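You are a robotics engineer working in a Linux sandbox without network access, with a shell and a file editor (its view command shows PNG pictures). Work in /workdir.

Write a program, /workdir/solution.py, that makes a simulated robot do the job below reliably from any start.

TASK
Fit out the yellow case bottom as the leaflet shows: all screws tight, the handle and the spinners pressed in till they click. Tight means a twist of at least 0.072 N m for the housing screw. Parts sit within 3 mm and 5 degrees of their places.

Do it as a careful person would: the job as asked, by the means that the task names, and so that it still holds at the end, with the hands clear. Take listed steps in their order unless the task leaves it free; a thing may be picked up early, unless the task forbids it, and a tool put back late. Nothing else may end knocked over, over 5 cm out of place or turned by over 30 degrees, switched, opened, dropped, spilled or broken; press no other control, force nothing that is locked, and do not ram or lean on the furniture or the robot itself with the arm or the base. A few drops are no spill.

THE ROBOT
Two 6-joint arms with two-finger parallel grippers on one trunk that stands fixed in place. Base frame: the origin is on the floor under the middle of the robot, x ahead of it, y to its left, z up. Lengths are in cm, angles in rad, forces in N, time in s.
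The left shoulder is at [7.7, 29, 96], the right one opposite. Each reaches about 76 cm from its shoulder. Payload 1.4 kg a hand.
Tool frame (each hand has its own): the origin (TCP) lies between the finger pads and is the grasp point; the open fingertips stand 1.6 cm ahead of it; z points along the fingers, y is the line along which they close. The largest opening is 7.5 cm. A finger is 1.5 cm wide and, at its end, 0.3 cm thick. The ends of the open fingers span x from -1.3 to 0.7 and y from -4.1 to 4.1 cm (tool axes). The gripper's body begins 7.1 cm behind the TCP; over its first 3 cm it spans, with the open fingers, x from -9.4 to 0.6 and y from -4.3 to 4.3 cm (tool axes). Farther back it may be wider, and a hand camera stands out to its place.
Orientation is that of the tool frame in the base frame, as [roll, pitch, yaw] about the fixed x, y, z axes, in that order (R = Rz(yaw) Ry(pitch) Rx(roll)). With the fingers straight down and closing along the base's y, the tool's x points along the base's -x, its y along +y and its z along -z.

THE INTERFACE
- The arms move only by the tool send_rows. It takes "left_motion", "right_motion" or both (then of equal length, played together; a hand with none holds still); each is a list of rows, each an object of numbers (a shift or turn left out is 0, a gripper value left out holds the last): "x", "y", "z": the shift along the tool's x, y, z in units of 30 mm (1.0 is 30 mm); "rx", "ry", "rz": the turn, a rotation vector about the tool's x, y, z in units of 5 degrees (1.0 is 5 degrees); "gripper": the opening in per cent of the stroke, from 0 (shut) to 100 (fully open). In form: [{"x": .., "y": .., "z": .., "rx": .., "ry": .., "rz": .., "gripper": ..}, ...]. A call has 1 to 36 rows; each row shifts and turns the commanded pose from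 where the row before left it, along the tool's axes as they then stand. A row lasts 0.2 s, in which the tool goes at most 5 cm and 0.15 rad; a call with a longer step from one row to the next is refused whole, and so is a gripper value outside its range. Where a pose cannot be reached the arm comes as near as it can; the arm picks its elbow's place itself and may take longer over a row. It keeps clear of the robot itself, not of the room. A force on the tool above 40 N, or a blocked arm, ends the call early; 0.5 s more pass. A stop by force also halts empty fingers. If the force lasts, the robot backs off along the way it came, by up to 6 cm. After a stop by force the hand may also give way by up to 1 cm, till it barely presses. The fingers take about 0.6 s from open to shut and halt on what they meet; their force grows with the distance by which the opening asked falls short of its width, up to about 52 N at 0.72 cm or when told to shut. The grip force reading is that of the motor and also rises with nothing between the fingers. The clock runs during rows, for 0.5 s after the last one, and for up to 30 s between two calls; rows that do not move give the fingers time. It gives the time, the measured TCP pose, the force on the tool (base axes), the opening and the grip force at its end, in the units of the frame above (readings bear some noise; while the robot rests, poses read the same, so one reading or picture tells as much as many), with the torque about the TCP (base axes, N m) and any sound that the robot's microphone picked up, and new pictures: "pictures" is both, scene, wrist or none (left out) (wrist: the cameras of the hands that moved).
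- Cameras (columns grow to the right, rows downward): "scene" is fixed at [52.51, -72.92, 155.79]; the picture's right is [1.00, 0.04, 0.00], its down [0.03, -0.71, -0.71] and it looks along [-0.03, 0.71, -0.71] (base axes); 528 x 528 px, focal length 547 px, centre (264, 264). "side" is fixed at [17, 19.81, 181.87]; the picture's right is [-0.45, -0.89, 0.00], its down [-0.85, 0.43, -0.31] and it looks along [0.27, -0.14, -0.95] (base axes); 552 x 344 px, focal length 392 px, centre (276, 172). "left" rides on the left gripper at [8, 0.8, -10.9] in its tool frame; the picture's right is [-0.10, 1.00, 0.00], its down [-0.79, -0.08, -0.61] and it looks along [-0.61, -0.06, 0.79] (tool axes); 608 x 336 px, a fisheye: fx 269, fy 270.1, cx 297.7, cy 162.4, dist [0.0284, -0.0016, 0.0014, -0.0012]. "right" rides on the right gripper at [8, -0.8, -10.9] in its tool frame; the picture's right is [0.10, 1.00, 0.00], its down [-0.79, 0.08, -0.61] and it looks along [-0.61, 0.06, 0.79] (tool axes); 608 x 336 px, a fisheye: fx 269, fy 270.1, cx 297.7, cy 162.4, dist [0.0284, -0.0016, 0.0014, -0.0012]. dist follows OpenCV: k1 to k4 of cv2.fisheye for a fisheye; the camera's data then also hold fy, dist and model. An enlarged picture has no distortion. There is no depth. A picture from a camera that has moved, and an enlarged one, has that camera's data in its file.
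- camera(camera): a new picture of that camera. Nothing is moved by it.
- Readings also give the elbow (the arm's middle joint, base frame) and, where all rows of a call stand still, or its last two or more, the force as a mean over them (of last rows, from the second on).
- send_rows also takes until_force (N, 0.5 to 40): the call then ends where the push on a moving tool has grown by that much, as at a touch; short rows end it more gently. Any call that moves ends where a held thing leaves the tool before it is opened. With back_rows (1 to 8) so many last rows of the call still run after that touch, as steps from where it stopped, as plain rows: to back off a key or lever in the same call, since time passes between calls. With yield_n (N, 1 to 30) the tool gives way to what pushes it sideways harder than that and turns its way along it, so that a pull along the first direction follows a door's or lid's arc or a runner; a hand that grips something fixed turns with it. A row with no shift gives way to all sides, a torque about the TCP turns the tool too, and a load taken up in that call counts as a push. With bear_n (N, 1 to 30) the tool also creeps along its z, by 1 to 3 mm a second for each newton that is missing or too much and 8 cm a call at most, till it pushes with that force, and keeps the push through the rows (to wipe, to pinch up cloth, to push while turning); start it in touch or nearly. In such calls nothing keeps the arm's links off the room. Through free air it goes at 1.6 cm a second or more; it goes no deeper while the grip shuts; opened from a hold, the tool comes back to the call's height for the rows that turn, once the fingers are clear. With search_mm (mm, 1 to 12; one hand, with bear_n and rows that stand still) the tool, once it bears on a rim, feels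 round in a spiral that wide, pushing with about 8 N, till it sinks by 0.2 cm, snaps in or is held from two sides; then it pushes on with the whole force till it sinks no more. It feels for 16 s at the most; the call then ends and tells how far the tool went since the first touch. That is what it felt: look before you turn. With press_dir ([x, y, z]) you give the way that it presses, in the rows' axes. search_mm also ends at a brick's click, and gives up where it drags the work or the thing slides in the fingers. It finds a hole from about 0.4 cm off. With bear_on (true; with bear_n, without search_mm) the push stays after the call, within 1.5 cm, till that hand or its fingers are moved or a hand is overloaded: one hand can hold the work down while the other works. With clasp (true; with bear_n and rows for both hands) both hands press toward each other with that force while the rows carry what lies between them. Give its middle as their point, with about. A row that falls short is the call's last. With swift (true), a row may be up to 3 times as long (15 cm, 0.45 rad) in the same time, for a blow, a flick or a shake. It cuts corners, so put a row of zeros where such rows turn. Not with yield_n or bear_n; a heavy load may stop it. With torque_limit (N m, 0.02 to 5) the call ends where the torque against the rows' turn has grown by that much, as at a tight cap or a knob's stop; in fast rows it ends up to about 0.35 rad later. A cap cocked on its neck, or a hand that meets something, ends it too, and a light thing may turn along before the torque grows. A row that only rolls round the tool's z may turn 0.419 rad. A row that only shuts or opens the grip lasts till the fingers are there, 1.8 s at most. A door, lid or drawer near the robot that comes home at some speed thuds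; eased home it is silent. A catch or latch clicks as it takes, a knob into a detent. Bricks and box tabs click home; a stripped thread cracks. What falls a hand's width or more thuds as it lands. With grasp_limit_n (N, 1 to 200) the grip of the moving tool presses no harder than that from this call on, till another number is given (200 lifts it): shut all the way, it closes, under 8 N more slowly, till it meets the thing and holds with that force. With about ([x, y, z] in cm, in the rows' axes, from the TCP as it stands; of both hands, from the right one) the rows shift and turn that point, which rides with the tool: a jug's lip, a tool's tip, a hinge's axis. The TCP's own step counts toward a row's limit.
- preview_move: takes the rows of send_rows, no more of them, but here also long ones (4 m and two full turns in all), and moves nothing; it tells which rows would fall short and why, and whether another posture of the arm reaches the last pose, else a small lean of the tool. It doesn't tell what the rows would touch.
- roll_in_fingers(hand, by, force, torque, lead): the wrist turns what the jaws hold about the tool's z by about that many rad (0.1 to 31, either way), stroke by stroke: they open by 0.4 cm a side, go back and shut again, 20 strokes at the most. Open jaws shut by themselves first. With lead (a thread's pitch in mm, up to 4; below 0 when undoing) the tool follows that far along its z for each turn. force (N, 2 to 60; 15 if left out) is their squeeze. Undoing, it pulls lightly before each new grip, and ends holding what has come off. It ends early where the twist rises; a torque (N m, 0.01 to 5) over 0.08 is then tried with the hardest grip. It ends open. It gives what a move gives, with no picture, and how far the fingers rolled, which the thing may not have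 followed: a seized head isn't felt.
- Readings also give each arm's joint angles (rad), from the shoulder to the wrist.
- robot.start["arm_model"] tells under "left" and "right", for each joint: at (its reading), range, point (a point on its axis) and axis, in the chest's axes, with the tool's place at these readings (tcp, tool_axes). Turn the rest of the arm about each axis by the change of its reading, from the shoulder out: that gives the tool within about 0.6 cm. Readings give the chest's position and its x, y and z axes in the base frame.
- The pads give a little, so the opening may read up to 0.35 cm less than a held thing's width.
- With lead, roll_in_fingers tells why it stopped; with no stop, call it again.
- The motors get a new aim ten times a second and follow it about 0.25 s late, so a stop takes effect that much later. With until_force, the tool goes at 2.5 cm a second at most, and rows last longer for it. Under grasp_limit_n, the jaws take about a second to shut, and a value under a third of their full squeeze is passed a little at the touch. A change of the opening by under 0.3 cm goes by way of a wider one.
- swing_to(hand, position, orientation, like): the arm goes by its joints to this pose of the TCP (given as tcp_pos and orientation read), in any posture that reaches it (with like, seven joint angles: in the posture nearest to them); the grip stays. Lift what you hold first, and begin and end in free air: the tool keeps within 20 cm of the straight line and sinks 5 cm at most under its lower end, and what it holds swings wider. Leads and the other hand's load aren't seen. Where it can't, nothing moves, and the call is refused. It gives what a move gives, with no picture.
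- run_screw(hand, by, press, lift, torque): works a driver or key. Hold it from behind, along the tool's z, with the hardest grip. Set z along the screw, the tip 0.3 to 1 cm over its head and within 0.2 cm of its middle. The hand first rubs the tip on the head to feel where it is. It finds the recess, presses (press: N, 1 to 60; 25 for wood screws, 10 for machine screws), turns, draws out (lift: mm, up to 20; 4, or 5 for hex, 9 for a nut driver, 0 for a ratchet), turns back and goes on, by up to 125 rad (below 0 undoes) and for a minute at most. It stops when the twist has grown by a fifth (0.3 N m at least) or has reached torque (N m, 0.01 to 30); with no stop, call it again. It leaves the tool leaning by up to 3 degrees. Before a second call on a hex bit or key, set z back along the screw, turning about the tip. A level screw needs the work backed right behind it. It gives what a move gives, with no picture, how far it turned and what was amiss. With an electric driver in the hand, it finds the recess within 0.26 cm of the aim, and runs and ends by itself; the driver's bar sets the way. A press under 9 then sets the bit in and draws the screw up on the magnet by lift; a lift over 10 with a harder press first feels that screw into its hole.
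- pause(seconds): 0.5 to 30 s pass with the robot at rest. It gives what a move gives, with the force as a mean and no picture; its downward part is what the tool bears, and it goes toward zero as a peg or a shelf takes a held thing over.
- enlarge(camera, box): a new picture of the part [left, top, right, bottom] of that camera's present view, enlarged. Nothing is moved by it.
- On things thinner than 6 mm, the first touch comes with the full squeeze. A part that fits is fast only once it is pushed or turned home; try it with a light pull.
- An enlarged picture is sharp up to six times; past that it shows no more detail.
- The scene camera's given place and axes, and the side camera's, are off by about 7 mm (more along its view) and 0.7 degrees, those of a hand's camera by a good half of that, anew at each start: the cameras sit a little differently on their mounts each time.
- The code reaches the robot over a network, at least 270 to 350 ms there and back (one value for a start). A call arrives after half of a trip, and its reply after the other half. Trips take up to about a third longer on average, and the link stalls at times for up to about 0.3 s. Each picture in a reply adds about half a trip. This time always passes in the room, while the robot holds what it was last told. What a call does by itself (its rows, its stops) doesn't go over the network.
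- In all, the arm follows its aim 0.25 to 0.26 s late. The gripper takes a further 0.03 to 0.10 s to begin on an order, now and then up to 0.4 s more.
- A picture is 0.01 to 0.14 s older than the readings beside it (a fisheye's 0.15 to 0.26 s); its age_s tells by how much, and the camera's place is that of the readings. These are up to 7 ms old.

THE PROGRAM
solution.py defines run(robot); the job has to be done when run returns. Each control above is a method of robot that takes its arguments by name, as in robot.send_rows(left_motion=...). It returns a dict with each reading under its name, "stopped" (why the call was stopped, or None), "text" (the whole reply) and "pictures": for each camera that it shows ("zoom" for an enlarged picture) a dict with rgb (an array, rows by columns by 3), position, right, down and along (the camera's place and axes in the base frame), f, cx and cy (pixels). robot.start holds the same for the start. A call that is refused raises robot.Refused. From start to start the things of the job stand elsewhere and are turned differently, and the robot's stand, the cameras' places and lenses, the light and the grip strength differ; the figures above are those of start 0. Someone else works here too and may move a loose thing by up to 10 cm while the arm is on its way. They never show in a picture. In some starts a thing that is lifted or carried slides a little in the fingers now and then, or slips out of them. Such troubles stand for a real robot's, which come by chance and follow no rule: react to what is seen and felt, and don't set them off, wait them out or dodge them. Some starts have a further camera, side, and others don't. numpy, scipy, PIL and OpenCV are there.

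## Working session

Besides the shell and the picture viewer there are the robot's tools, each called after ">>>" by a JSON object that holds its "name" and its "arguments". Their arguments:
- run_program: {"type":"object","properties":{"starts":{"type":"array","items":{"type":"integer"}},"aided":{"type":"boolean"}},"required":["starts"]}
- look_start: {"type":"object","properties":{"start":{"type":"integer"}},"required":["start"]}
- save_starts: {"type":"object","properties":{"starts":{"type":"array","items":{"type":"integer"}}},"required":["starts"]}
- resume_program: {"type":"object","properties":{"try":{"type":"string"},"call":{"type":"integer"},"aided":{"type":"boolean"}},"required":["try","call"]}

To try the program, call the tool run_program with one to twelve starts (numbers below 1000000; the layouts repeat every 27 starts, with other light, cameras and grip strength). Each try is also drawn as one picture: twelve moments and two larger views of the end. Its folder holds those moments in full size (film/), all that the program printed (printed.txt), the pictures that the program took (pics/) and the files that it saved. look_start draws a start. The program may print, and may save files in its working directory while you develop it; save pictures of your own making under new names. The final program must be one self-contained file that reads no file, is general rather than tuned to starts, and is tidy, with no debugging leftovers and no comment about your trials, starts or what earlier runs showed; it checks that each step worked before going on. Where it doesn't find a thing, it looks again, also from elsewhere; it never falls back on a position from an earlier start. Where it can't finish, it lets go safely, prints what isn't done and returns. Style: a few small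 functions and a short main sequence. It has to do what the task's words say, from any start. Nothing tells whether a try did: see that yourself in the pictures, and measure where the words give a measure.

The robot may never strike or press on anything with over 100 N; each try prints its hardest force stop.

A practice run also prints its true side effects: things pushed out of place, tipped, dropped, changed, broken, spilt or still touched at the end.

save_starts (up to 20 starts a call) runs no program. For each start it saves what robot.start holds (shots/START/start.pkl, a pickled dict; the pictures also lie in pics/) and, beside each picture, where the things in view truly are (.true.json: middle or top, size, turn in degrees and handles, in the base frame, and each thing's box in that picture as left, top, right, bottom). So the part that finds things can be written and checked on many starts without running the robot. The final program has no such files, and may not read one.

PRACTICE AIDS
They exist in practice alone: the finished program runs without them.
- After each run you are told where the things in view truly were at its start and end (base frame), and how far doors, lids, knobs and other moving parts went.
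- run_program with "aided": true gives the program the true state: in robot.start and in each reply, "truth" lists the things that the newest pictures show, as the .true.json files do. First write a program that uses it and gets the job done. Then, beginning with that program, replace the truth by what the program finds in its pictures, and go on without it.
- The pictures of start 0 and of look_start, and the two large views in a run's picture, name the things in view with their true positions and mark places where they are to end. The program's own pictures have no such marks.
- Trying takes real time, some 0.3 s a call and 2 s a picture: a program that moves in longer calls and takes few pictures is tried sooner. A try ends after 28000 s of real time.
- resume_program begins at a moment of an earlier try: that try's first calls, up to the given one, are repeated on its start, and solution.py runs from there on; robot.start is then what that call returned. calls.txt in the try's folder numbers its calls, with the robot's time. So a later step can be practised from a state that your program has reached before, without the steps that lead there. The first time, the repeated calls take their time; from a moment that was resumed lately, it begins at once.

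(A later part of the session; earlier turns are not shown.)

```bash
cd /workdir; cat src/a_head.py src/b_shapes.py src/c_vision.py
```

```text
from operator import itemgetter

import cv2
import numpy as np
from scipy.optimize import least_squares
from scipy.spatial import ConvexHull
from scipy.spatial.transform import Rotation

DEG = np.pi / 180
UP = np.array([0.0, 0.0, 1.0])


# ---------------------------------------------------------------- poses (4 x 4 matrices, cm)

def pose(shift=(0, 0, 0), turn=(0, 0, 0)):
    T = np.eye(4)
    T[:3, :3] = Rotation.from_rotvec(turn).as_matrix()
    T[:3, 3] = shift
    return T


def frame(axes, origin):
    return pose(origin, Rotation.from_matrix(axes).as_rotvec())


def hand(position, heading, tilt):
    """Tool pose with the fingers down, leaning forward by tilt in the direction of heading."""
    return pose(position, heading * UP) @ pose(turn=(0, np.pi - tilt, 0))


def flat(x=0.0, y=0.0, z=0.0, yaw=0.0):
    return pose((x, y, z), yaw * UP)


def inv(T):
    return np.linalg.inv(T)


def apply(T, points):
    return np.asarray(points, float) @ T[:3, :3].T + T[:3, 3]


def yaw_of(T):
    return np.arctan2(T[1, 0], T[0, 0])


def wrap(angle):
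    return (angle + np.pi) % (2 * np.pi) - np.pi


def unit(v):
    return v / (np.linalg.norm(v, axis=-1, keepdims=True) + 1e-12)


def gap(A, B):
    """Shift and turn, in base axes, that take pose A to pose B."""
    return np.r_[B[:3, 3] - A[:3, 3], Rotation.from_matrix(B[:3, :3] @ A[:3, :3].T).as_rotvec()]


def nudged(T, step):
    """Pose T shifted and turned about its own origin, in base axes."""
    out = pose(turn=step[3:]) @ T
    out[:3, 3] = T[:3, 3] + step[:3]
    return out


def raised(T, height):
    return flat(z=height) @ T


def between(A, B, count):
    """So many poses on the straight way from A to B, the last being B."""
    return np.array([nudged(A, gap(A, B) * (k + 1) / count) for k in range(count)])
# ---------------------------------------------------------------- shapes of the things

DARK, YELLOW, BLUE, LIGHT, WOOD, HUB, STEEL, BLACK = range(8)


class Shape:
    """A union of convex solids, each given as (corner points, tone), with points along its edges."""

    def __init__(self, solids, spacing=0.3):
        self.solids, self.spacing, self.hulls, rows = solids, spacing, [], []
        self.boxes = np.array([(points.min(axis=0), points.max(axis=0)) for points, _ in solids])
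        self.low, self.high = self.boxes[:, 0].min(axis=0), self.boxes[:, 1].max(axis=0)
        self.middle = (self.low + self.high) / 2
        for points, tone in solids:
            hull = ConvexHull(points)
            middle = (hull.min_bound + hull.max_bound) / 2
            self.hulls.append((np.unique(hull.equations.round(6), axis=0), tone, middle,
                               np.linalg.norm(hull.points - middle, axis=1).max()))
            for i, k in np.argwhere(hull.neighbors > np.arange(len(hull.neighbors))[:, None]):
                n1, n2 = hull.equations[[i, hull.neighbors[i, k]], :3]
                a, b = hull.points[np.delete(hull.simplices[i], k)]
                length = np.linalg.norm(b - a)
                if n1 @ n2 < 0.9999 and length > 0.03:
                    count = int(np.ceil(length / spacing))
                    rows += [np.r_[a + (b - a) * (j + 0.5) / count, (b - a) / length, n1, n2] for j in range(count)]
        self.points, self.tangents, self.normals1, self.normals2 = np.split(np.array(rows), 4, axis=1)

    def cast(self, eye, rays):
        """Distance, tone and face normal of the first hit of each ray, all in the shape's axes."""
        depth, tones, faces = np.full(len(rays), np.inf), np.full(len(rays), BLUE), np.zeros((len(rays), 3))
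        for planes, tone, middle, radius in self.hulls:
            near = np.flatnonzero((middle - eye) @ (middle - eye) - (rays @ (middle - eye)) ** 2 < radius ** 2)
            slope = rays[near] @ planes[:, :3].T + 1e-12
            reach = -(planes[:, :3] @ eye + planes[:, 3]) / slope
            entry = np.where(slope < 0, reach, -np.inf)
            first = entry.max(axis=1)
            hit = (first > 0) & (first < np.where(slope > 0, reach, np.inf).min(axis=1)) & (first < depth[near])
            depth[near[hit]], tones[near[hit]] = first[hit], tone
            faces[near[hit]] = planes[entry[hit].argmax(axis=1), :3]
        return depth, tones, faces


def box(xs, ys, zs):
    return np.array([(x, y, z) for x in xs for y in ys for z in zs], float)


def lathe(profile, x=0.0, y=0.0, sides=20):
    """Points of a body turned about the vertical through (x, y); the profile lists (radius, z)."""
    angles = np.arange(sides) * 2 * np.pi / sides
    return np.array([(x + r * np.cos(a), y + r * np.sin(a), z) for r, z in profile for a in angles])


def disc(radius, z, x=0.0, y=0.0, sides=20):
    return lathe([(radius, z - 0.02), (radius, z + 0.004)], x, y, sides)


def rounded(xs, ys, zs, radius):
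    """Points of a box with rounded edges."""
    core = box(*[(low + radius, high - radius) for low, high in (xs, ys, zs)])
    return (core[:, None] + radius * unit(box(*[(-1, 0, 1)] * 3))).reshape(-1, 3)


def moved(solids, T):
    return [(apply(T, points), tone) for points, tone in solids]


def joined(shapes):
    """One shape out of several, each given with its pose."""
    return Shape([solid for shape, T in shapes for solid in moved(shape.solids, T)], min(shape.spacing for shape, _ in shapes))


DECK, POCKET_FLOOR, FLANGE, BLOCK, HOLE_X, BORE_X, SHANK = 4.0, 4.8, 0.47, 2.2, -2.4, 1.45, 1.12
AXLE = np.array([1.6, 0, 3.6])
POCKETS = [flat(end * 11.8, side * 6.2, POCKET_FLOOR, np.pi * (end < 0)) for end in (1, -1) for side in (1, -1)]


def case_solids():
    arc = np.linspace(0, np.pi / 2, 6)
    profile = [(2.0, 0.0)] + [(1.3 + 0.7 * np.cos(a), DECK - 0.7 + 0.7 * np.sin(a)) for a in arc]
    corner = np.array([(15 + r * np.cos(a), 8.5 + r * np.sin(a), z) for r, z in profile for a in arc])
    solids = [(np.concatenate([corner * signs for signs in box((-1, 1), (-1, 1), (1,))]), YELLOW),
              (box((-15, 15), (-10.505, 10.505), (0, 1.1)), DARK), (box((-17.005, 17.005), (-8.5, 8.5), (0, 1.1)), DARK)]
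    solids += [(lathe([(0.4, DECK), (0.4, 4.8), (0.3, 4.9)], x, 0, 12), DARK) for x in (-5, 5)]
    wall = [(0.45, 0), (0.45, 0.4), (0.2, 0.4), (0.06, 0.2), (0.06, 0)]
    pocket = [(box((-4.15, 4.15), (-3.25, 3.25), (DECK - POCKET_FLOOR, 0)), YELLOW), (disc(0.27, 0, HOLE_X, 0, 12), DARK)]
    for k in (-1, 1):
        pocket.append((np.array([(k * (3.7 + out), y, z) for out, z in wall for y in (-3.25, 3.25)]), YELLOW))
        pocket.append((np.array([(x, k * (2.8 + out), z) for out, z in wall for x in (-4.15, 4.15)]), YELLOW))
    return solids + [solid for T in POCKETS for solid in moved(pocket, T)]


def spinner_solids():
    def turned(profile):
        return lathe(profile, sides=28)[:, [0, 2, 1]] + AXLE
    solids = [(lathe([(1.4, 0), (1.4, 0.7)]), DARK), (lathe([(0.45, 0), (0.45, -1.8)], sides=12), STEEL),
              (np.vstack([turned([(1, -0.55), (1, 0.55)]), box((-0.8, 0.8), (-0.55, 0.55), (0.7,))]), DARK)]
    for k in (-1, 1):
        solids += [(turned([(2.3, k * 2.15), (2.44, k * 2.09), (2.5, k * 1.95), (2.5, k * 0.85), (2.44, k * 0.71), (2.3, k * 0.65)]), DARK),
                   (turned([(1.7, k * 2.13), (1.7, k * 2.154)]), HUB), (turned([(0.5, k * 2.13), (0.5, k * 2.158)]), DARK)]
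    return solids


def finger_solids():
    """The finger on the tool's +y side, its inner face at y = 0."""
    def section(z, inner, front, back, inset=0.0):
        return [(x, y, z) for x, outer in ((0.6 - inset, front), (-0.78 - 0.72 * (1.6 - z) + inset, back)) for y in (inner, outer)]
    knee = section(-1.25, 0.1, 0.77, 0.6)
    tip = section(1.62, 0.12, 0.24, 0.24, 0.12) + section(1.5, 0.08, 0.3, 0.3) + section(0.85, 0, 0.1, 0.1)
    return [(np.array(tip + knee), DARK), (np.array(knee + section(-5.3, 0.32, 2.43, 1.9)), DARK)]


CASE, SPINNER = Shape(case_solids()), Shape(spinner_solids())
HOUSING = Shape([(box((-3.7, -0.8), (-2.8, 2.8), (0, FLANGE)), DARK), (box((-0.8, 3.7), (-2.8, 2.8), (0, BLOCK)), DARK),
                 (disc(0.84, BLOCK, BORE_X), BLACK), (disc(0.66, FLANGE, HOLE_X, 0, 16), LIGHT),
                 (disc(0.3, FLANGE + 0.004, HOLE_X, 0, 12), DARK)], 0.2)
HANDLE = Shape([(rounded((-6.2, 6.2), (-1.2, 1.2), (2.3, 3.3), 0.37), DARK)]
               + [(box(xs, (-1.2, 1.2), (0, 2.4)), DARK) for xs in ((-6.2, -3.8), (3.8, 6.2))])
SCREW = Shape([(lathe([(0.441, 0), (0.441, 0.284), (0.353, 0.46)], sides=16), STEEL),
               (lathe([(0.245, 0), (0.245, -1.0), (0.157, -SHANK)], sides=12), STEEL)], 0.06)
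BUSH = Shape([(lathe([(1.306, 0), (1.306, 0.4)], sides=24), LIGHT), (lathe([(0.804, 0), (0.804, -1.2)]), LIGHT), (disc(0.56, 0.4), STEEL)], 0.15)
SCREW_RACK = Shape([(box((-7.8, 7.8), (-1.6, 1.6), (0, 1.2)), DARK)])
BUSH_RACK = Shape([(box((-7.8, 7.8), (-1.6, 1.6), (0, 1.2)), WOOD)])
SPINNER_RACK = Shape([(box((-6.2, 6.2), (-6.2, 6.2), (0, 2.2)), WOOD)])
DRIVER = Shape([(lathe(profile, sides=12)[:, [2, 0, 1]] + 1.55 * UP, tone) for profile, tone in (
    ([(0.8, -10.2), (1.45, -9.4), (1.6, -7.3)], YELLOW), ([(1.6, -7.3), (1.55, -3.5), (1.15, -1)], DARK),
    ([(1.15, -1), (1.3, 0.4), (0.9, 1.3)], YELLOW), ([(0.27, 1.3), (0.27, 10.2)], STEEL))])
SCREW_SLOTS, BUSH_SLOTS = ([flat(x, 0, z) for x in (-6, -2, 2, 6)] for z in (1.55, 1.6))
SPINNER_SLOTS = [pose((x, y, 2.25), (0, 2 * DEG, 0)) for x in (-4.5, 4.5) for y in (-4.5, 4.5)]
FINGERS = [Shape([(points * (1, k, 1), tone) for points, tone in finger_solids()], 0.15) for k in (-1, 1)]
PALM = Shape([(box((-9.4, 0.6), (-6.4, 6.4), (-12, -5.3)), DARK)], 20)


def gripper(T, width):
    """The shapes of a gripper at tool pose T, with their poses."""
    return [(finger, T @ flat(y=k * width / 2)) for k, finger in zip((-1, 1), FINGERS)] + [(PALM, T)]
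# ---------------------------------------------------------------- seeing

class View:
    """A picture with the pose of its camera, and the other things that may hide what is looked for."""

    def __init__(self, picture, camera, others=()):
        self.camera, self.eye, self.others = camera, camera[:3, 3], list(others)
        self.focal = np.array([picture["f"], picture.get("fy", picture["f"])])
        self.dist = picture.get("dist")
        self.centre = np.array([picture["cx"], picture["cy"]]) - 0.5
        self.rgb = cv2.GaussianBlur(picture["rgb"].astype(np.float32), (0, 0), 0.7)
        self.size = np.array(self.rgb.shape[1::-1])
        self.tones = tone_maps(self.rgb)

    def project(self, points):
        v = (points - self.eye) @ self.camera[:3, :3]
        if self.dist is None:
            return self.centre + self.focal * v[..., :2] / np.maximum(v[..., 2:], 1e-3)
        side = np.linalg.norm(v[..., :2], axis=-1, keepdims=True) + 1e-9
        angle = np.arctan2(side, v[..., 2:])
        bend = np.polyval([*self.dist[::-1], 1], np.minimum(angle, 1.3) ** 2)
        return self.centre + self.focal * v[..., :2] / side * angle * bend

    def rays(self, pixels):
        v = (pixels - self.centre) / self.focal
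        if self.dist is None:
            return unit(np.c_[v, np.ones(len(v))]) @ self.camera[:3, :3].T
        angle = radius = np.linalg.norm(v, axis=1) + 1e-9
        for _ in range(4):
            angle = radius / np.polyval([*self.dist[::-1], 1], angle ** 2)
        return np.c_[v * (np.sin(angle) / radius)[:, None], np.cos(angle)] @ self.camera[:3, :3].T

    def inside(self, pixels):
        ok = np.all((pixels > 3) & (pixels < self.size - 4), axis=-1)
        return ok if self.dist is None else ok & (np.linalg.norm(pixels - self.centre, axis=-1) < 0.47 * self.size[0])

    def cast(self, things, pixels):
        """Distance, tone, face normal and number of the thing that each pixel should show."""
        rays, count = self.rays(pixels), len(pixels)
        depth, tones, faces, which = np.full(count, np.inf), np.full(count, BLUE), np.zeros((count, 3)), np.full(count, -1)
        for i, (shape, T) in enumerate(things):
            d, tone, face = shape.cast(apply(inv(T), self.eye), rays @ T[:3, :3])
            hit = d < depth
            depth[hit], tones[hit], faces[hit], which[hit] = d[hit], tone[hit], face[hit] @ T[:3, :3].T, i
        return depth, tones, faces, which

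    def share_shown(self, shape, T):
        """How much of a shape lies in the picture and in front of the other things."""
        points = apply(T, shape.points[::max(1, len(shape.points) // 150)])
        pixels = self.project(points)
        return np.mean(self.inside(pixels) & (self.cast(self.others, pixels)[0] > np.linalg.norm(points - self.eye, axis=1) - 0.3))


def camera_pose(picture):
    return frame(np.transpose([picture["right"], picture["down"], picture["along"]]), picture["position"])


def sample(image, pixels):
    rows = np.asarray(pixels, np.float32).reshape(-1, pixels.shape[-2], 2)
    values = cv2.remap(image, rows, None, cv2.INTER_LINEAR, borderMode=cv2.BORDER_REPLICATE)
    return values.reshape(pixels.shape[:-1] + image.shape[2:])


LOOKS = np.array([(1, 0, 0, 0), (0, 1, 0, 0), (0, 0, 1, 0), (0, 0, 0, 1), (0.2, 0.2, 0, 0.6), (0.3, 0, 0.1, 0.6),
                  (0.5, 0, 0, 0.5), (1, 0, 0, 0)])
LEVELS = np.array([1, 3, 3, 4, 3, 3, np.nan, 0])


def tone_maps(rgb):
    """How well each pixel agrees, from 0 to 1, with DARK, YELLOW, BLUE and LIGHT."""
    def ramp(value, low, high):
        return np.clip((value - low) / (high - low), 0, 1)
    value = rgb.max(axis=2)
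    bright = value / max(np.percentile(value[::4, ::4], 85), 90)
    warm = (rgb[..., 0] - rgb[..., 2]) / (rgb.sum(axis=2) + 40)
    dark = ramp(bright + 0.8 * np.maximum(warm, -0.5 * warm), 0.6, 0.42)
    yellow, blue = ramp(warm, 0.08, 0.2) * (1 - dark), ramp(-warm, 0.12, 0.22) * (1 - dark)
    return np.dstack([dark, yellow, blue, 1 - dark - yellow - blue]).astype(np.float32)


class Outline:
    """The edge points of a shape that a view should show, and the tones on their two sides."""

    def __init__(self, view, shape, T, limit=900):
        points = apply(T, shape.points)
        toward = view.eye - points
        face1, face2 = (np.sum(n @ T[:3, :3].T * toward, axis=1) > 0 for n in (shape.normals1, shape.normals2))
        sharp = np.sum(shape.normals1 * shape.normals2, axis=1) < 0.75
        pixels = view.project(points)
        keep = np.flatnonzero(((face1 != face2) | (face1 & sharp)) & view.inside(pixels))
        points, pixels, distance = points[keep], pixels[keep], np.linalg.norm(toward[keep], axis=1)
        across = unit(view.project(points + 0.01 * shape.tangents[keep] @ T[:3, :3].T) - pixels)[:, ::-1] * (1, -1)
        things = [(shape, T)] + view.others
        found = view.cast(things, np.concatenate([pixels - across, pixels + across]))
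        depth, tones, faces, which = (np.array(np.split(a, 2)) for a in found)
        slack = 0.05 + 5 * distance / view.focal[0]
        seen = (depth.max(axis=0) > distance - slack) & (depth.min(axis=0) > distance - 0.4 - 2 * slack)
        seen &= np.any((which == 0) & (depth < distance + slack), axis=0)
        seen &= (tones[0] != tones[1]) | (np.sum(faces[0] * faces[1], axis=1) < 0.8) | (np.ptp(np.minimum(depth, 999), axis=0) > 3 * slack)
        index = np.flatnonzero(seen)
        index = index[np.linspace(0, len(index) - 1, min(limit, len(index))).astype(int)]
        self.view, self.points, self.across, self.tones = view, shape.points[keep][index], across[index], tones[:, index]

    def motion(self, T):
        """Pixels of the points at pose T, and their rates of change with the six parts of a nudge."""
        pixels = self.view.project(apply(T, self.points))
        moved = [self.view.project(apply(nudged(T, 1e-4 * step), self.points)) for step in np.eye(6)]
        return pixels, (np.array(moved) - pixels) * 1e4

    def agreement(self, pixels, width):
        """How well the tones on both sides of the points agree with the picture, for many sets of pixels."""
        marked = np.flatnonzero(self.tones[0] != self.tones[1])
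        if not len(marked):
            return 0.0
        pixels, across = pixels[..., marked, :], self.across[marked]
        signs = (LOOKS[self.tones[1, marked]] - LOOKS[self.tones[0, marked]]) / 2
        maps = cv2.GaussianBlur(self.view.tones, (0, 0), width / 2)
        step = sample(maps, pixels + width * across) - sample(maps, pixels - width * across)
        return np.sum(step * signs, axis=(-1, -2)) / len(marked)

    def offsets(self, pixels, reach):
        """For each point, how far off the best edge of the picture lies and how clear that edge is."""
        steps = np.arange(-reach - 1.5, reach + 1.6, 0.5)
        along = self.across[:, None, ::-1] * (1, -1)
        line = pixels[:, None] + steps[:, None] * self.across[:, None]
        profile = sum(sample(self.view.rgb, line + k * along) for k in (-1, 0, 1)) / 3
        slope = profile[:, 4:] - profile[:, :-4]
        size = np.linalg.norm(slope, axis=2)
        lighter = np.nan_to_num(LEVELS[self.tones[1]] - LEVELS[self.tones[0]]) * (self.tones.min(axis=0) != BLUE)
        warmer = (1.0 * (self.tones[1] == YELLOW) - (self.tones[0] == YELLOW))
        wrong = np.where((warmer != 0)[:, None], warmer[:, None] * (slope[..., 0] - slope[..., 2]), lighter[:, None] * slope.sum(axis=2)) < 0
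        contrast = size / (np.linalg.norm(profile[:, 2:-2], axis=2) + 30)
        faint = np.any(self.tones == STEEL, axis=0) & np.any(np.isin(self.tones, (BLUE, YELLOW)), axis=0)
        typical = np.where(self.tones[0] == self.tones[1], 0.08, np.where(faint, 0.2, 0.35))[:, None]
        peak = (size[:, 1:-1] >= size[:, :-2]) & (size[:, 1:-1] > size[:, 2:]) & ~wrong[:, 1:-1]
        clear = peak * (contrast ** 2 / (contrast ** 2 + typical ** 2))[:, 1:-1]
        best = np.argmax(clear * np.exp(-0.7 * (steps[3:-3] / reach) ** 2), axis=1)
        rows = np.arange(len(best))
        before, at, after = (size[rows, best + k] for k in range(3))
        shift = np.clip(0.25 * (after - before) / np.maximum(2 * at - before - after, 1e-6), -0.25, 0.25)
        return steps[3:-3][best] + shift, clear[rows, best]


def rough_fit(outline, T, spread):
    """Search the poses within the given spread of T for the one whose tones agree best with the picture."""
    pixels, rates = outline.motion(T)
    draws = np.random.default_rng(0).standard_normal((600, 6))
    best, root = np.zeros(6), np.eye(6)
    rates = (spread.T @ rates.reshape(6, -1))
    for _ in range(7):
        trials = best + draws @ root.T
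        moves = (trials @ rates).reshape(len(trials), -1, 2)
        width = np.clip(0.35 * np.median(moves.std(axis=0)), 1.5, 10)
        score = outline.agreement(pixels + moves, width) - 0.003 * np.sum(trials ** 2, axis=1)
        elite = trials[np.argsort(-score)[:25]]
        best, root = elite.mean(axis=0), np.linalg.cholesky(1.3 * np.cov(elite.T) + 0.1 * root @ root.T)
    return nudged(T, spread @ best)


def fine_fit(outlines, T, prior, spread, reaches):
    """Pull the outlines onto the pictures' edges. Gives the pose, the share of points that match, and the covariance."""
    stiff = np.linalg.inv(spread @ spread.T)
    for reach in reaches:
        rows, offsets, clears = [], [], []
        for outline in outlines:
            pixels, rates = outline.motion(T)
            offset, clear = outline.offsets(pixels, reach)
            rows.append(np.sum(rates * outline.across, axis=2).T)
            offsets.append(offset)
            clears.append(clear)
        A, b, clear, step = np.concatenate(rows), np.concatenate(offsets), np.concatenate(clears), np.zeros(6)
        for scale in (1.0, 0.6, 0.4, 0.3):
            weight = 0.5 * clear / (1 + ((b - A @ step) / (scale * reach)) ** 2) ** 2
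            H = stiff + A.T @ (weight[:, None] * A)
            step = np.linalg.solve(H, stiff @ gap(T, prior) + A.T @ (weight * b))
        T = nudged(T, step)
    return T, np.mean((clear > 0.3) & (np.abs(b - A @ step) < 1.2)), np.linalg.inv(H)


def fit(views, shape, prior, spread, start=None, first="rough"):
    """Pose of a shape near the prior pose; spread maps six unit deviations to a nudge."""
    T = prior if start is None else start
    for stage in (first, (5, 4, 3), (2.5, 2, 2, 2)):
        outlines = [o for o in (Outline(v, shape, T, 300 if stage is first else 900) for v in views) if len(o.points) > 12]
        if not outlines:
            return prior, 0.0, spread @ spread.T
        if stage == "rough":
            T = rough_fit(outlines[0], T, spread)
        else:
            T, match, covariance = fine_fit(outlines, T, prior, spread, stage)
    return T, match, covariance


def best_fit(views, shape, prior, spread, enough=0.8, tries=6):
    """Like fit, but from further first guesses for as long as the outline matches poorly."""
    best, draws = fit(views, shape, prior, spread), np.random.default_rng(1)
    for k in range(tries):
        if best[1] < enough:
            vague = spread @ np.linalg.eigh(inv(spread) @ best[2] @ inv(spread).T)[1][:, -1]
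            start, first = [(prior, (16, 12, 9, 7)), (nudged(best[0], 0.7 * vague), (12, 9, 7)), (nudged(best[0], -0.7 * vague), (12, 9, 7)),
                            (nudged(prior, spread @ draws.standard_normal(6) * 0.7), "rough")][min(k, 3)]
            best = max(best, fit(views, shape, prior, spread, start, first), key=itemgetter(1))
    return best


def loose(shift, turn, rise=None, lean=None):
    """Spread of a pose: level shift, turn about the vertical, and, if they differ, height and lean."""
    rise, lean = shift if rise is None else rise, turn if lean is None else lean
    return np.diag([shift, shift, rise, lean * DEG, lean * DEG, turn * DEG])


def seen_from(eye, T, shift, turn):
    """Spread of a pose that comes from the camera itself being off."""
    spread = loose(shift, turn)
    spread[:3, 3:] = turn * DEG * np.cross(np.eye(3), T[:3, 3] - eye).T
    return spread


def scan(view, shape, rest, middle, radius, count):
    """Likely poses of a shape that lies like the pose rest, but anywhere round middle and at any heading."""
    corners = apply(rest, box(*zip(shape.low, shape.high)))
    low, high = corners.min(axis=0), corners.max(axis=0)
    margin = 0.5 + 0.06 * (high - low).max()
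    grid = box(*[np.linspace(low[k] - margin, high[k] + margin, 13) for k in (0, 1)], (high[2] + 1,))
    eye = rest[:3, 3] + 1000 * UP
    depth, tones, _ = shape.cast(apply(inv(rest), eye), unit(grid - eye) @ rest[:3, :3])
    on = np.isfinite(depth)
    points = np.c_[grid[:, :2], np.where(on, eye[2] - depth, low[2])] - rest[:3, 3]
    weights = np.where(on[:, None], LOOKS[tones] / on.sum(), (1 - LOOKS[tones[on]].mean(axis=0)) / (~on).sum())
    step = margin / 1.5
    spots = box(*[np.arange(c - radius, c + radius, step) for c in middle[:2]], (rest[2, 3],))
    pixels = view.project(spots + (high[2] - rest[2, 3]) / 2 * UP)
    keep = view.inside(pixels) & (sample(view.tones, pixels[None])[0, :, BLUE] < 0.6) & (view.cast(view.others, pixels)[3] < 0)
    spots, yaws, maps = spots[keep], np.arange(0, 360, 12) * DEG, cv2.GaussianBlur(view.tones, (0, 0), 1.5)
    if not len(spots):
        return []
    scores = np.array([np.sum(sample(maps, view.project(spots[:, None] + apply(flat(yaw=yaw), points))) * weights, axis=(1, 2))
                       for yaw in yaws])
    found = []
    while len(found) < count and scores.max() > 1.2:
        k, i = np.unravel_index(scores.argmax(), scores.shape)
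        found.append(nudged(rest, np.r_[spots[i] - rest[:3, 3], yaws[k] * UP]))
        scores[np.ix_(np.abs(wrap(yaws - yaws[k])) < 0.7, np.linalg.norm(spots - spots[i], axis=1) < 3 * margin)] = 0
    return found
```

```bash
cd /workdir; kill 3634 3638; cat src/d_arm.py src/e_bench.py
```

```text
# ---------------------------------------------------------------- the arms

class Trouble(Exception):
    """A step didn't work out."""


EASY_POSTURE = np.array([0.0, 0.7, 1.2, 0.7, 1.57, 0.0])
STIFFNESS = np.array([8000, 8000, 8000, 1000, 1000, 1000])  # N cm per rad
FRICTION = np.array([0.007, 0.018, 0.012, 0.009, 0.008, 0.007])  # rad by which a joint trails its aim
SHAKE = np.array([0.007, 0.03, -0.025, -0.012, 0.009, 0.008])
PLAY = np.array([0.12, 0.04, 0.04, 0.04, 0.12, 0.12]) * DEG  # slack that the readings don't show
STRETCHED = 0.55  # elbow angle under which the arm is hard to steer
WIDE, SHUT = 7.5, 0.25


class Chain:
    """The joints of one arm, from the robot's own model of it."""

    def __init__(self, start, side):
        model = start["arm_model"][side]
        chest = frame(np.transpose(start["chest axes"]), start["chest position"])
        self.moving = np.flatnonzero(np.ptp(model["range"], axis=1) > 0)
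        self.rest, self.limits = np.array(model["at"])[self.moving], np.array(model["range"])[self.moving].T
        self.axes = unit(np.array(model["axis"])[self.moving] @ chest[:3, :3].T)
        self.points = apply(chest, model["point"])[self.moving]
        self.tool = chest @ frame(np.transpose(model["tool_axes"]), model["tcp"])

    def forward(self, q):
        """Tool poses, Jacobians and joint places for rows of joint angles."""
        T, axes, points = np.tile(np.eye(4), (len(q), 1, 1)), [], []
        for axis, point, angle in zip(self.axes, self.points, (q - self.rest).T):
            axes.append(T[:, :3, :3] @ axis)
            points.append(T[:, :3, :3] @ point + T[:, :3, 3])
            T[:, :3, :3] = T[:, :3, :3] @ Rotation.from_rotvec(np.outer(angle, axis)).as_matrix()
            T[:, :3, 3] = points[-1] - T[:, :3, :3] @ point
        T, axes, points = T @ self.tool, np.stack(axes, axis=1), np.stack(points, axis=1)
        return T, np.concatenate([np.cross(axes, T[:, None, :3, 3] - points), axes], axis=2).transpose(0, 2, 1), points

    def pose(self, q):
        return self.forward(q[None])[0][0]

    def jacobian(self, q):
        return self.forward(q[None])[1][0]

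    def within(self, q):
        """Joint angles kept clear of the joints' ends and of a straight elbow."""
        return np.clip(q, np.where(np.arange(6) == 2, STRETCHED - 0.13, self.limits[0] + 0.03), self.limits[1] - 0.03)

    def inverse(self, targets, seed=EASY_POSTURE, rounds=40, elbow=0.0):
        """Joint angles for many tool poses, with the elbow bent by so much at least, and how far each falls short (cm)."""
        targets, weight = np.reshape(targets, (-1, 4, 4)), np.array([1, 1, 1, 20, 20, 20])
        q, short, change = seed + np.zeros((len(targets), 6)), np.ones(len(targets)), np.ones(len(targets))
        low, high = np.where(np.arange(6) == 2, elbow, self.limits[0]), self.limits[1]
        for _ in range(rounds):
            busy = np.flatnonzero(change > 1e-5)
            if len(busy):
                T, J, _ = self.forward(q[busy])
                turn = Rotation.from_matrix(targets[busy, :3, :3] @ T[:, :3, :3].transpose(0, 2, 1)).as_rotvec()
                miss, Jt = np.c_[targets[busy, :3, 3] - T[:, :3, 3], turn] * weight, J.transpose(0, 2, 1) * weight
                for _ in range(2):
                    step = np.linalg.solve(Jt @ Jt.transpose(0, 2, 1) + 0.3 * np.eye(6), Jt @ miss[..., None])[..., 0]
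                    Jt = Jt * np.where(step < 0, q[busy] > low, q[busy] < high)[..., None]
                change[busy], short[busy] = np.abs(step).max(axis=1), np.linalg.norm(miss, axis=1)
                q[busy] = np.clip(q[busy] + step / np.maximum(change[busy, None] / 0.4, 1), low, high)
        return q, short


def shaken(aims, levels):
    """Aims with a to-and-fro of every joint added, which frees the joints from their friction."""
    return aims + np.outer(levels * (-1.0) ** np.arange(len(levels))[::-1], SHAKE)


class Arm:
    """An arm with its gripper and camera. Poses are true ones: those read, corrected by the measured offsets."""

    def __init__(self, robot, side):
        self.robot, self.side, self.chain = robot, side, Chain(robot.start, side)
        self.offsets, self.mount = np.zeros(6), np.eye(4)
        self.held, self.hold, self.grip, self.parked, self.clicks = None, None, np.eye(4), False, 0
        self.read(robot.start)
        self.aim = self.q
        self.lens = inv(self.pose) @ camera_pose(robot.start["pictures"][side])
        self.fisheye = View(robot.start["pictures"][side], np.eye(4))

    def read(self, reply):
        def value(name):
            return np.array(reply[f"{self.side}_{name}"])
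        T = frame(Rotation.from_euler("xyz", value("orientation")).as_matrix(), value("tcp_pos"))
        self.q = self.chain.inverse(T, value("joint angles")[self.chain.moving])[0][0]
        self.width, self.force, self.reply = float(value("width")), value("contact_force"), reply
        self.clicks += sum(line.count("snap") + line.count("click") for line in reply["text"].splitlines() if line.startswith("heard"))
        if self.held and (self.width > SHUT or reply.get("stopped")):
            self.held.T = self.pose @ self.grip

    @property
    def fumbled(self):
        """Whether the held thing has left its place between the pads."""
        return bool(self.held) and abs(self.width - self.hold.width + 0.1) > 0.55

    @property
    def pose(self):
        return self.chain.pose(self.q + self.offsets)

    def aims(self, poses, forces=(0, 0, 0), at=None, near=None):
        """Aims for the joints, near the present or a given posture, that bring the tool to the poses and push with the forces at a point."""
        q = self.chain.inverse(poses, self.q if near is None else near, elbow=STRETCHED)[0]
        T, J, _ = self.chain.forward(q)
        forces = np.atleast_2d(forces) + np.zeros((len(q), 3))
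        torques = np.cross(0 * T[:, :3, 3] if at is None else at - T[:, :3, 3], forces)
        return q - self.offsets + (np.c_[forces, torques][:, None] @ J)[:, 0] / STIFFNESS

    def anchor(self, q):
        """Go to an aim by the joints; the robot's commanded pose is then known exactly, whatever it was before."""
        goal, like = self.chain.pose(q), np.zeros(7)
        like[self.chain.moving] = q
        angles = Rotation.from_matrix(goal[:3, :3]).as_euler("xyz")
        try:
            self.read(self.robot.swing_to(hand=self.side, position=goal[:3, 3].tolist(), orientation=angles.tolist(), like=like.tolist()))
        except self.robot.Refused as refusal:
            raise Trouble(f"the {self.side} arm can't swing: {refusal}")
        self.aim = self.q if self.reply["stopped"] else q

    def swing(self, T):
        self.anchor(self.chain.within(self.chain.inverse(T, elbow=STRETCHED)[0][0] - self.offsets))
        self.play([self.aim] * 3)

    def play(self, aims, opening=None, pace=1.0, **options):
        """Send the joints through the aims, one row each, or more where a step is too long for the pace."""
        path, openings = [self.aim], []
        for aim, width in zip(self.chain.within(aims), np.broadcast_to(opening, len(aims))):
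            move = self.chain.jacobian((path[-1] + aim) / 2) @ (aim - path[-1])
            size = max(np.linalg.norm(move[:3]) / 4, np.linalg.norm(move[3:]) / 0.13, np.abs(aim - path[-1]).max() / 0.2)
            path += list(np.linspace(path[-1], aim, int(size / pace) + 2)[1:])
            openings += [width] * (int(size / pace) + 1)
        poses, rows = self.chain.forward(np.array(path))[0], []
        for step, width in zip(inv(poses[:-1]) @ poses[1:], openings):
            values = np.r_[step[:3, 3] / 3, Rotation.from_matrix(step[:3, :3]).as_rotvec() / (5 * DEG)]
            rows.append(dict(zip(("x", "y", "z", "rx", "ry", "rz"), values.round(6).tolist())))
            if width is not None:
                rows[-1]["gripper"] = float(np.clip(width / WIDE, 0, 1) * 100)
        self.aim, self.parked = path[-1], False
        for first in range(0, len(rows), 36):
            self.read(self.robot.send_rows(**{f"{self.side}_motion": rows[first:first + 36]}, **options))
            if self.reply["stopped"]:
                self.aim = self.q
                raise Trouble(self.reply["stopped"])
            if any("out of reach" in key for key in self.reply):
                log('   SHORT', [(k, v) for k, v in self.reply.items() if 'reach' in k], self.q, path[-1])  #L
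                self.anchor(self.chain.within(self.q))
                raise Trouble(f"the {self.side} arm fell short")
            if self.fumbled:
                self.aim = self.q
                raise Trouble(f"the {self.held.name} has slipped from the fingers")

    def glide(self, T):
        """Go to T, shaking the joints less and less so that they end in the middle of their friction."""
        count = int(np.linalg.norm(gap(self.pose, T)[:3]) / 0.6)
        aims = self.aims(np.array([*between(self.pose, T, count + 1)] + [T] * 10))
        self.play(shaken(aims, np.r_[[1.6] * count, np.linspace(2, 0.5, 10), 0]))
        bound = np.array([0.35] * 3 + [0.01] * 3)
        self.aim = self.aims(nudged(T, 0.4 * np.clip(gap(T, self.pose), -bound, bound)))[0]
        log('    glide', gap(T, self.pose) * [1, 1, 1, 57, 57, 57], 'q2 %.2f' % self.q[2], 'F', self.force)  #L

    def settle(self, T, within, weights=np.eye(3), tries=4):
        """Come to rest at T in free air, as exactly as the readings tell."""
        for _ in range(tries):
            self.glide(T)
            miss = gap(self.pose, T)
            if np.linalg.norm(weights @ miss[:3]) < within:
                break
        if np.linalg.norm(weights @ miss[:3]) > 0.9 or np.linalg.norm(miss[3:]) > 5 * DEG:
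            raise Trouble(f"the {self.side} hand doesn't get to its place")

    def leading(self, poses, forces=(0, 0, 0), at=None):
        """Aims that draw the tool from the first pose through the others, running ahead by the joints' friction."""
        leads = [0 * FRICTION]
        for step in np.diff(self.aims(poses), axis=0):
            leads.append(np.clip(leads[-1] + 12 * step, -FRICTION, FRICTION))
        return self.aims(poses, forces, at) + [leads[1], *leads[1:]]

    def lift(self, height):
        """Go straight up."""
        T = raised(self.pose, height)
        aims = self.leading(np.array([self.pose, *between(self.pose, T, 2 + int(height / 0.7))]))
        self.play([*aims, aims[-1], self.aims(T)[0]], pace=0.5)
        log('    lift', gap(T, self.pose) * [1, 1, 1, 57, 57, 57], 'F', self.force, 'w', self.width)  #L

    def fall_line(self):
        """The tool's motion per cm of sinking when the shoulder alone turns, and that turn."""
        rates = self.chain.jacobian(self.q)[:3, 1]
        return rates / -rates[2], np.eye(6)[1] / -rates[2]

    def lower(self, height):
        """Come down to a height, or to a light touch, by the shoulder alone, which keeps the tool on a known line."""
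        turn = self.fall_line()[1]
        aim = self.aims(self.pose)[0] + np.sign(turn) * 0.7 * FRICTION
        for step in range(4):
            left = self.pose[2, 3] - height
            if left > 0.1:
                self.play(np.linspace(aim, aim + 0.8 * left * turn, 3))
                aim = self.aim
                log('    lower: left %.2f -> %.2f' % (left, self.pose[2, 3] - height), 'F', self.force)  #L
                if step and self.pose[2, 3] - height > max(0.6, left - 0.1):
                    return

    def bear(self, T, forces, at, level=1.0, **options):
        """Stay at T and push with one force after the other, shaking the joints."""
        aims = self.aims(np.array([T] * len(forces)), forces, at)
        self.play(shaken(aims, level * np.minimum(1, np.arange(len(aims))[::-1] / 3)), **options)
        log('    bear', forces[-1], gap(T, self.pose) * [1, 1, 1, 57, 57, 57], 'F', self.force, 'w', self.width)  #L

    def set_fingers(self, opening, force=200):
        self.play([self.aims(self.pose)[0]] * 2, opening, grasp_limit_n=force)

    def picture(self, point=None, radius=None, tries=3):
        """The hand camera's whole picture, or one enlarged round a point, taken at rest, and the camera's true pose."""
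        if point is None:
            picture = self.robot.camera(camera=self.side)["pictures"][self.side]
        else:
            local = apply(inv(self.pose @ self.mount @ self.lens), point)
            size = self.fisheye.size
            half = np.clip(self.fisheye.focal[0] * np.arctan(radius / np.linalg.norm(local)), 45, size[1] / 2 - 1)
            centre = np.clip(self.fisheye.project(local), half, size - half - 1)
            corners = np.r_[centre - half, centre + half].astype(int).tolist()
            picture = self.robot.enlarge(camera=self.side, box=corners)["pictures"]["zoom"]
        read, crept = self.chain.pose(self.q), np.array(picture["position"]) - apply(self.chain.pose(self.q), self.lens[:3, 3])
        self.q = self.chain.inverse(nudged(read, np.r_[crept, 0, 0, 0]), self.q)[0][0]
        if np.linalg.norm(crept) > 0.1 and tries > 1:
            return self.picture(point, radius, tries - 1)
        return picture, self.pose @ self.mount @ inv(self.chain.pose(self.q)) @ camera_pose(picture)


# ---------------------------------------------------------------- the bench and what is on it

CAMERA, CAMERA_TILT = np.array([8, 0, -10.9]), -0.66  # in the tool frame
NEAREST = 36  # nearer to the robot than this, nothing is put on the table


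class Thing:
    """A thing with its pose T, the thing that it sits on or in (None: the table or a hand), and its due pose there."""

    def __init__(self, name, shape, T, base=None):
        self.name, self.shape, self.T, self.base = name, shape, T, base
        self.local = inv(base.T) @ T if base else None
        self.spot = self.goal = None  # where it was last put, and where it has been fitted
        self.first, self.match = T, 0.0  # where it was first seen, and how well it matched when last looked at
        self.taken = self.fitted = self.lost = False
        self.stray = False  # it lies anywhere and anyhow, on its base or beside it
        self.finds = []  # the poses in which it has been found after going astray


def hand_points(width):
    """Points on the skin of a gripper, in its tool frame; the fingers' ends come first."""
    ends = [(x, k * (width / 2 + y), z) for k in (-1, 1) for z, thick in ((1.6, 0.25), (0.7, 0.4), (-0.2, 0.55), (-1, 0.7))
            for x in np.linspace(0.6, -0.6 - 0.85 * (1.6 - z), 3) for y in (0, thick)]
    blades = [(x, k * (width / 2 + y), z) for k in (-1, 1) for z, thick in ((-2.5, 1.3), (-4, 1.9), (-5.3, 2.4))
              for x in np.linspace(0.6, -0.6 - 0.85 * (1.6 - z), 3) for y in (0, thick)]
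    body = box((0.6, -4.4, -9.4), (-4.5, -1.5, 1.5, 4.5), (-5.5, -10, -16))
    camera = CAMERA + box((-1.4, 1.4), (-2.1, 0, 2.1), (-2.6, 0.2)) @ pose(turn=(0, CAMERA_TILT, 0))[:3, :3].T
    return np.array(ends), np.vstack([blades, body, camera])


class Bench:
    """Both arms and all that is known of the things on the table."""

    def __init__(self, robot):
        self.robot, self.things, self.table = robot, [], 74.0
        self.setbacks, self.dice = 0, np.random.default_rng(0)
        self.arms = self.left, self.right = Arm(robot, "left"), Arm(robot, "right")

    def add(self, name, shape, T, base=None):
        self.things.append(Thing(name, shape, T, base))
        return self.things[-1]

    def named(self, name):
        return [thing for thing in self.things if thing.name == name]

    def bearers(self, thing):
        """The thing and all that it sits on, the lowest first."""
        return self.bearers(thing.base) + [thing] if thing else []

    def riders(self, thing):
        direct = [other for other in self.things if other.base is thing]
        return direct + [rider for other in direct for rider in self.riders(other)]

    def put(self, thing, T):
        """Note a new pose of a thing; what sits on it goes along."""
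        change = T @ inv(thing.T)
        for other in [thing] + self.riders(thing):
            other.T = change @ other.T

    def whole(self, thing):
        """The shape of a thing with all that sits on it."""
        return joined([(other.shape, inv(thing.T) @ other.T) for other in [thing] + self.riders(thing) if other is thing or not other.stray])

    def landmark(self, point):
        """The case or rack that is nearest to a point, if one is near."""
        def distance(thing):
            local = apply(inv(thing.T), point)
            return np.linalg.norm(local - np.clip(local, thing.shape.low, thing.shape.high))
        nearest = min((thing for thing in self.things if thing.name == "case" or "rack" in thing.name), key=distance)
        return nearest if distance(nearest) < 5 else None

    def whim(self, size=None):
        """Chance costs that make a choice come out differently after a setback."""
        return self.dice.random(size) * min(1.0, 0.3 * self.setbacks)

    def upright(self, thing):
        return flat(*thing.T[:2, 3], self.table, yaw_of(thing.T))

    def clearance(self, points, without=()):
        """Least distance of each set of points from the table and the things."""
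        least = points[..., 2] - self.table
        for thing in self.things:
            if thing not in without:
                local, shape = apply(inv(thing.T), points), thing.shape
                near = np.all((local > shape.low - 4) & (local < shape.high + 4), axis=-1)
                beyond = np.maximum(shape.boxes[:, 0] - local[near, None], local[near, None] - shape.boxes[:, 1])
                distance = np.linalg.norm(np.maximum(beyond, 0), axis=2) + np.minimum(beyond.max(axis=2), 0)
                least[near] = np.minimum(least[near], distance.min(axis=1))
        return least.min(axis=-1)

    # ---- moving about

    def room(self, arm, poses):
        """Clearance of the hand and what it holds at each of the poses."""
        points = np.vstack(hand_points(arm.width))
        if arm.held:
            points = np.vstack([points, apply(arm.grip, arm.held.shape.points[::7])])
        return self.clearance(placed(poses, points), [arm.held])

    def park(self, arm):
        if not arm.parked:
            side = 1 if arm is self.left else -1
            self.travel(arm, raised(arm.pose, 4), make_way=False)
            self.travel(arm, hand((26, side * 42, 101), side * 0.5, 0), make_way=False)
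            arm.swing(hand((26, side * 42, 101), side * 0.5, 0))
            arm.parked = True

    def travel(self, arm, T, opening=None, make_way=True):
        """Go to T, up and over whatever is in the way, with the other arm stood aside."""
        if make_way:
            self.park(self.right if arm is self.left else self.left)
        postures, short = arm.chain.inverse([T, T], np.array([EASY_POSTURE, arm.q]), elbow=STRETCHED)
        here, there = arm.pose, postures[int(short[1] < short[0] - 0.3)]
        needed = min(2.0, *(self.room(arm, np.array([here, T])) - 0.1))
        for top in min(here[2, 3], T[2, 3]) + np.arange(0, 30, 1.5):
            ends = [raised(end, max(0, top - end[2, 3])) for end in (here, T)]
            up, down = arm.aims(between(here, ends[0], 2)), arm.aims(between(T, ends[1], 2), near=there)[::-1]
            room = self.room(arm, arm.chain.forward(np.linspace(up[-1], down[0], 30) + arm.offsets)[0])
            if room.min() > needed and (room[3:-3].min() > 2.0 or np.linalg.norm(gap(here, T)[:2]) < 3):
                break
        aims = [*up] * int(ends[0][2, 3] > here[2, 3]) + [*down] * int(ends[1][2, 3] > T[2, 3]) + [arm.aims(T, near=there)[0]] * 3
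        arm.play(aims, opening, pace=0.6 if arm.held else 0.9)

    def viewpoint(self, arm, point, distance, turn=0.0, least_tilt=0):
        """The steepest pose in reach from which the hand camera sees a point just clear of the fingers."""
        outward = point - arm.chain.points[0]
        heading, sight = np.arctan2(outward[1], outward[0]) + turn, arm.lens[:3, 3] + distance * unit(np.array([-0.45, 0, 1]))
        poses = np.array([hand(point, heading, tilt * DEG) @ pose(-sight) for tilt in range(least_tilt, 65, 5)])
        short = arm.chain.inverse(poses, elbow=STRETCHED)[1]
        cramped = np.linalg.norm((placed(poses, CAMERA[None])[:, 0] - arm.chain.points[0])[:, :2], axis=1) < 14
        return poses[np.argmin(short + 5 * (cramped | (self.room(arm, poses) < 3)) + 0.01 * np.arange(len(poses)))]

    # ---- looking

    def look(self, arm, point=None, radius=None):
        picture, camera = arm.picture(point, radius)
        view = View(picture, camera)
        view.gripper = gripper(arm.pose, arm.width)
        return view

    def measure(self, view, thing, prior, spread, enough):
        """Fit a thing in a view, where the gripper and the other things may hide parts of it; a rack goes with its parts."""
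        change, riders, rack = prior @ inv(thing.T), self.riders(thing), "rack" in thing.name
        view.others = view.gripper + [(other.shape, change @ other.T if other in riders else other.T) for other in self.things
                                      if other is not thing and not other.lost and not (rack and other in riders and not other.stray)]
        return best_fit([view], self.whole(thing) if rack else thing.shape, prior, spread, enough)


def placed(poses, points):
    return points @ poses[:, :3, :3].transpose(0, 2, 1) + poses[:, None, :3, 3]


def find_case(bench):
    """Roughly place the case from the room's cameras, with the arms out of the way if need be."""
    for cameras in (["scene"], ["scene", "left", "right"]):
        for camera in cameras:
            picture = bench.robot.camera(camera=camera)["pictures"][camera]
            view = View(picture, camera_pose(picture))
            for guess in scan(view, CASE, flat(z=bench.table), (55, 0), 35, 2):
                T, match, _ = fit([view], CASE, guess, loose(2, 6, 1.5, 1))
                if match > 0.5:
                    return bench.add("case", CASE, flat(*T[:2, 3], bench.table, yaw_of(T) % np.pi - np.pi))
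        for arm in bench.arms:
            bench.park(arm)
    raise Trouble("the case is not to be seen")


def measure_mount(arm, views):
    """Where the camera really sits on the hand, from the fingers in its pictures."""
    shapes = gripper(np.eye(4), arm.width)
    for view in views:
        view.others = shapes[2:]
    arm.mount = inv(best_fit(views, joined(shapes[:2]), np.eye(4), seen_from(arm.lens[:3, 3], np.eye(4), 0.4, 0.4), 0.6)[0])


def solve_offsets(bench, case, sightings):
    """Joint offsets of both arms and the pose of the case that agree best with all sightings of it."""
    start = np.r_[case.T[:3, 3], yaw_of(case.T)]

    def misses(x):
        out = [x[:12] / (1.5 * DEG), (x[12:] - start) / (2, 2, 1, 2 * DEG)]
        for arm, q, seen, whiten in sightings:
            offsets = x[:6] if arm is bench.left else x[6:12]
            out.append(whiten @ gap(arm.chain.pose(q + offsets) @ seen, flat(*x[12:])))
        return np.concatenate(out)
    x = least_squares(misses, np.r_[bench.left.offsets, bench.right.offsets, start], loss="soft_l1", f_scale=2, x_scale="jac").x
    bench.left.offsets, bench.right.offsets, bench.table = x[:6], x[6:12], x[14]
    case.T = case.first = flat(*x[12:])


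def calibrate(bench, case):
    """Each hand camera looks at the case from several sides, to learn how far the readings are off."""
    sightings = []
    for arm, end in ((bench.left, -1), (bench.right, 1)):
        tour = [((end * 4, 0), 34, 0, 0), ((end * 9, -4), 24, 0.5, 0), ((end * 9, 3), 24, -0.5, 10),
                ((0, 0), 24, 0, 35), ((end * 6, -3), 22, end * 0.9, 20), ((-end * 4, -2), 24, -end * 0.3, 20)]
        for stop, (spot, distance, turn, tilt) in enumerate(tour):
            goal, first = bench.viewpoint(arm, apply(case.T, (*spot, DECK)), distance, turn, tilt), stop == 0
            if first:
                bench.park(bench.right if arm is bench.left else bench.left)
                arm.swing(goal)
            else:
                bench.travel(arm, goal)
            picture, camera = arm.picture()
            if first:
                measure_mount(arm, [View(picture, inv(arm.pose @ arm.mount) @ camera)])
                camera = arm.pose @ arm.mount @ inv(arm.chain.pose(arm.q)) @ camera_pose(picture)
            view = View(picture, camera, gripper(arm.pose, arm.width))
            T, match, covariance = best_fit([view], CASE, case.T, seen_from(view.eye, case.T, *((1.5, 3) if first else (0.6, 1))), 0.66, 10)
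            if match > 0.6:
                slack = arm.chain.jacobian(arm.q) * PLAY
                slack[:3] += np.cross(slack[3:].T, T[:3, 3] - arm.pose[:3, 3]).T
                noise = 4 * covariance + slack @ slack.T + loose(0.03, 0.05) ** 2
                sightings.append((arm, arm.q, inv(arm.pose) @ T, inv(np.linalg.cholesky(noise))))
                solve_offsets(bench, case, sightings)
        if sum(sighting[0] is arm for sighting in sightings) < 3:
            raise Trouble(f"the {arm.side} hand's camera doesn't make out the case")


def pick_out(bench, view, shape, middle, wanted, least, without=(), hints=()):
    """Up to so many poses at which a view shows a shape standing on the table, other than where known things are."""
    view.others = view.gripper + [(thing.shape, thing.T) for thing in bench.things if thing not in without]
    guesses = [*hints, *scan(view, shape, flat(z=bench.table), middle, 28, 3 + 3 * wanted)]
    fits, found = [fit([view], shape, guess, loose(1, 8, 0.3, 0.5)) for guess in guesses], []
    for T, match, _ in sorted(fits, key=lambda result: -result[1]):
        if len(found) < wanted and match > least and view.share_shown(shape, T) > least:
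            found.append(T)
            view.others.append((shape, T))
    return found


STOCK = {"housing": (HOUSING, 4, None, None, []), "handle": (HANDLE, 1, None, None, []),
         "screw rack": (SCREW_RACK, 1, "screw", SCREW, SCREW_SLOTS), "bush rack": (BUSH_RACK, 1, "bush", BUSH, BUSH_SLOTS),
         "spinner rack": (SPINNER_RACK, 1, "spinner", SPINNER, SPINNER_SLOTS), "screwdriver": (DRIVER, 1, None, None, [])}


def survey(bench, case):
    """Look over the table round the case, from place to place, till all the things are found."""
    def missing():
        return {name: entry[1] - len(bench.named(name)) for name, entry in STOCK.items() if entry[1] > len(bench.named(name))}
    for x, y in ((-11, -30), (5, -34), (-15, -6), (-10, 26), (8, 31), (15, 40), (-5, 43), (-16, 34), (-13, 3), (-11, -44), (13, -44), (17, 23), (11, -22)):
        middle = np.maximum(case.T[:3, 3] + (x, y, 0), (NEAREST, -np.inf, 0))
        arm = bench.left if middle[1] > 0 else bench.right
        if set(missing()) - {"screwdriver"}:
            bench.travel(arm, bench.viewpoint(arm, middle, 34), WIDE)
            view = bench.look(arm)
            for name, wanted in missing().items():
                shape, _, part, part_shape, slots = STOCK[name]
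                for T in pick_out(bench, view, joined([(shape, np.eye(4))] + [(part_shape, slot) for slot in slots]), middle, wanted, 0.72):
                    thing = bench.add(name, shape, T)
                    for slot in slots:
                        bench.add(part, part_shape, T @ slot, thing)
                    bench.put(thing, bench.upright(thing))
                    log('found', name, T[:3, 3], yaw_of(T) / DEG)  #L
    if set(missing()) - {"screwdriver"}:
        raise Trouble(f"not found on the table: {missing()}")
```

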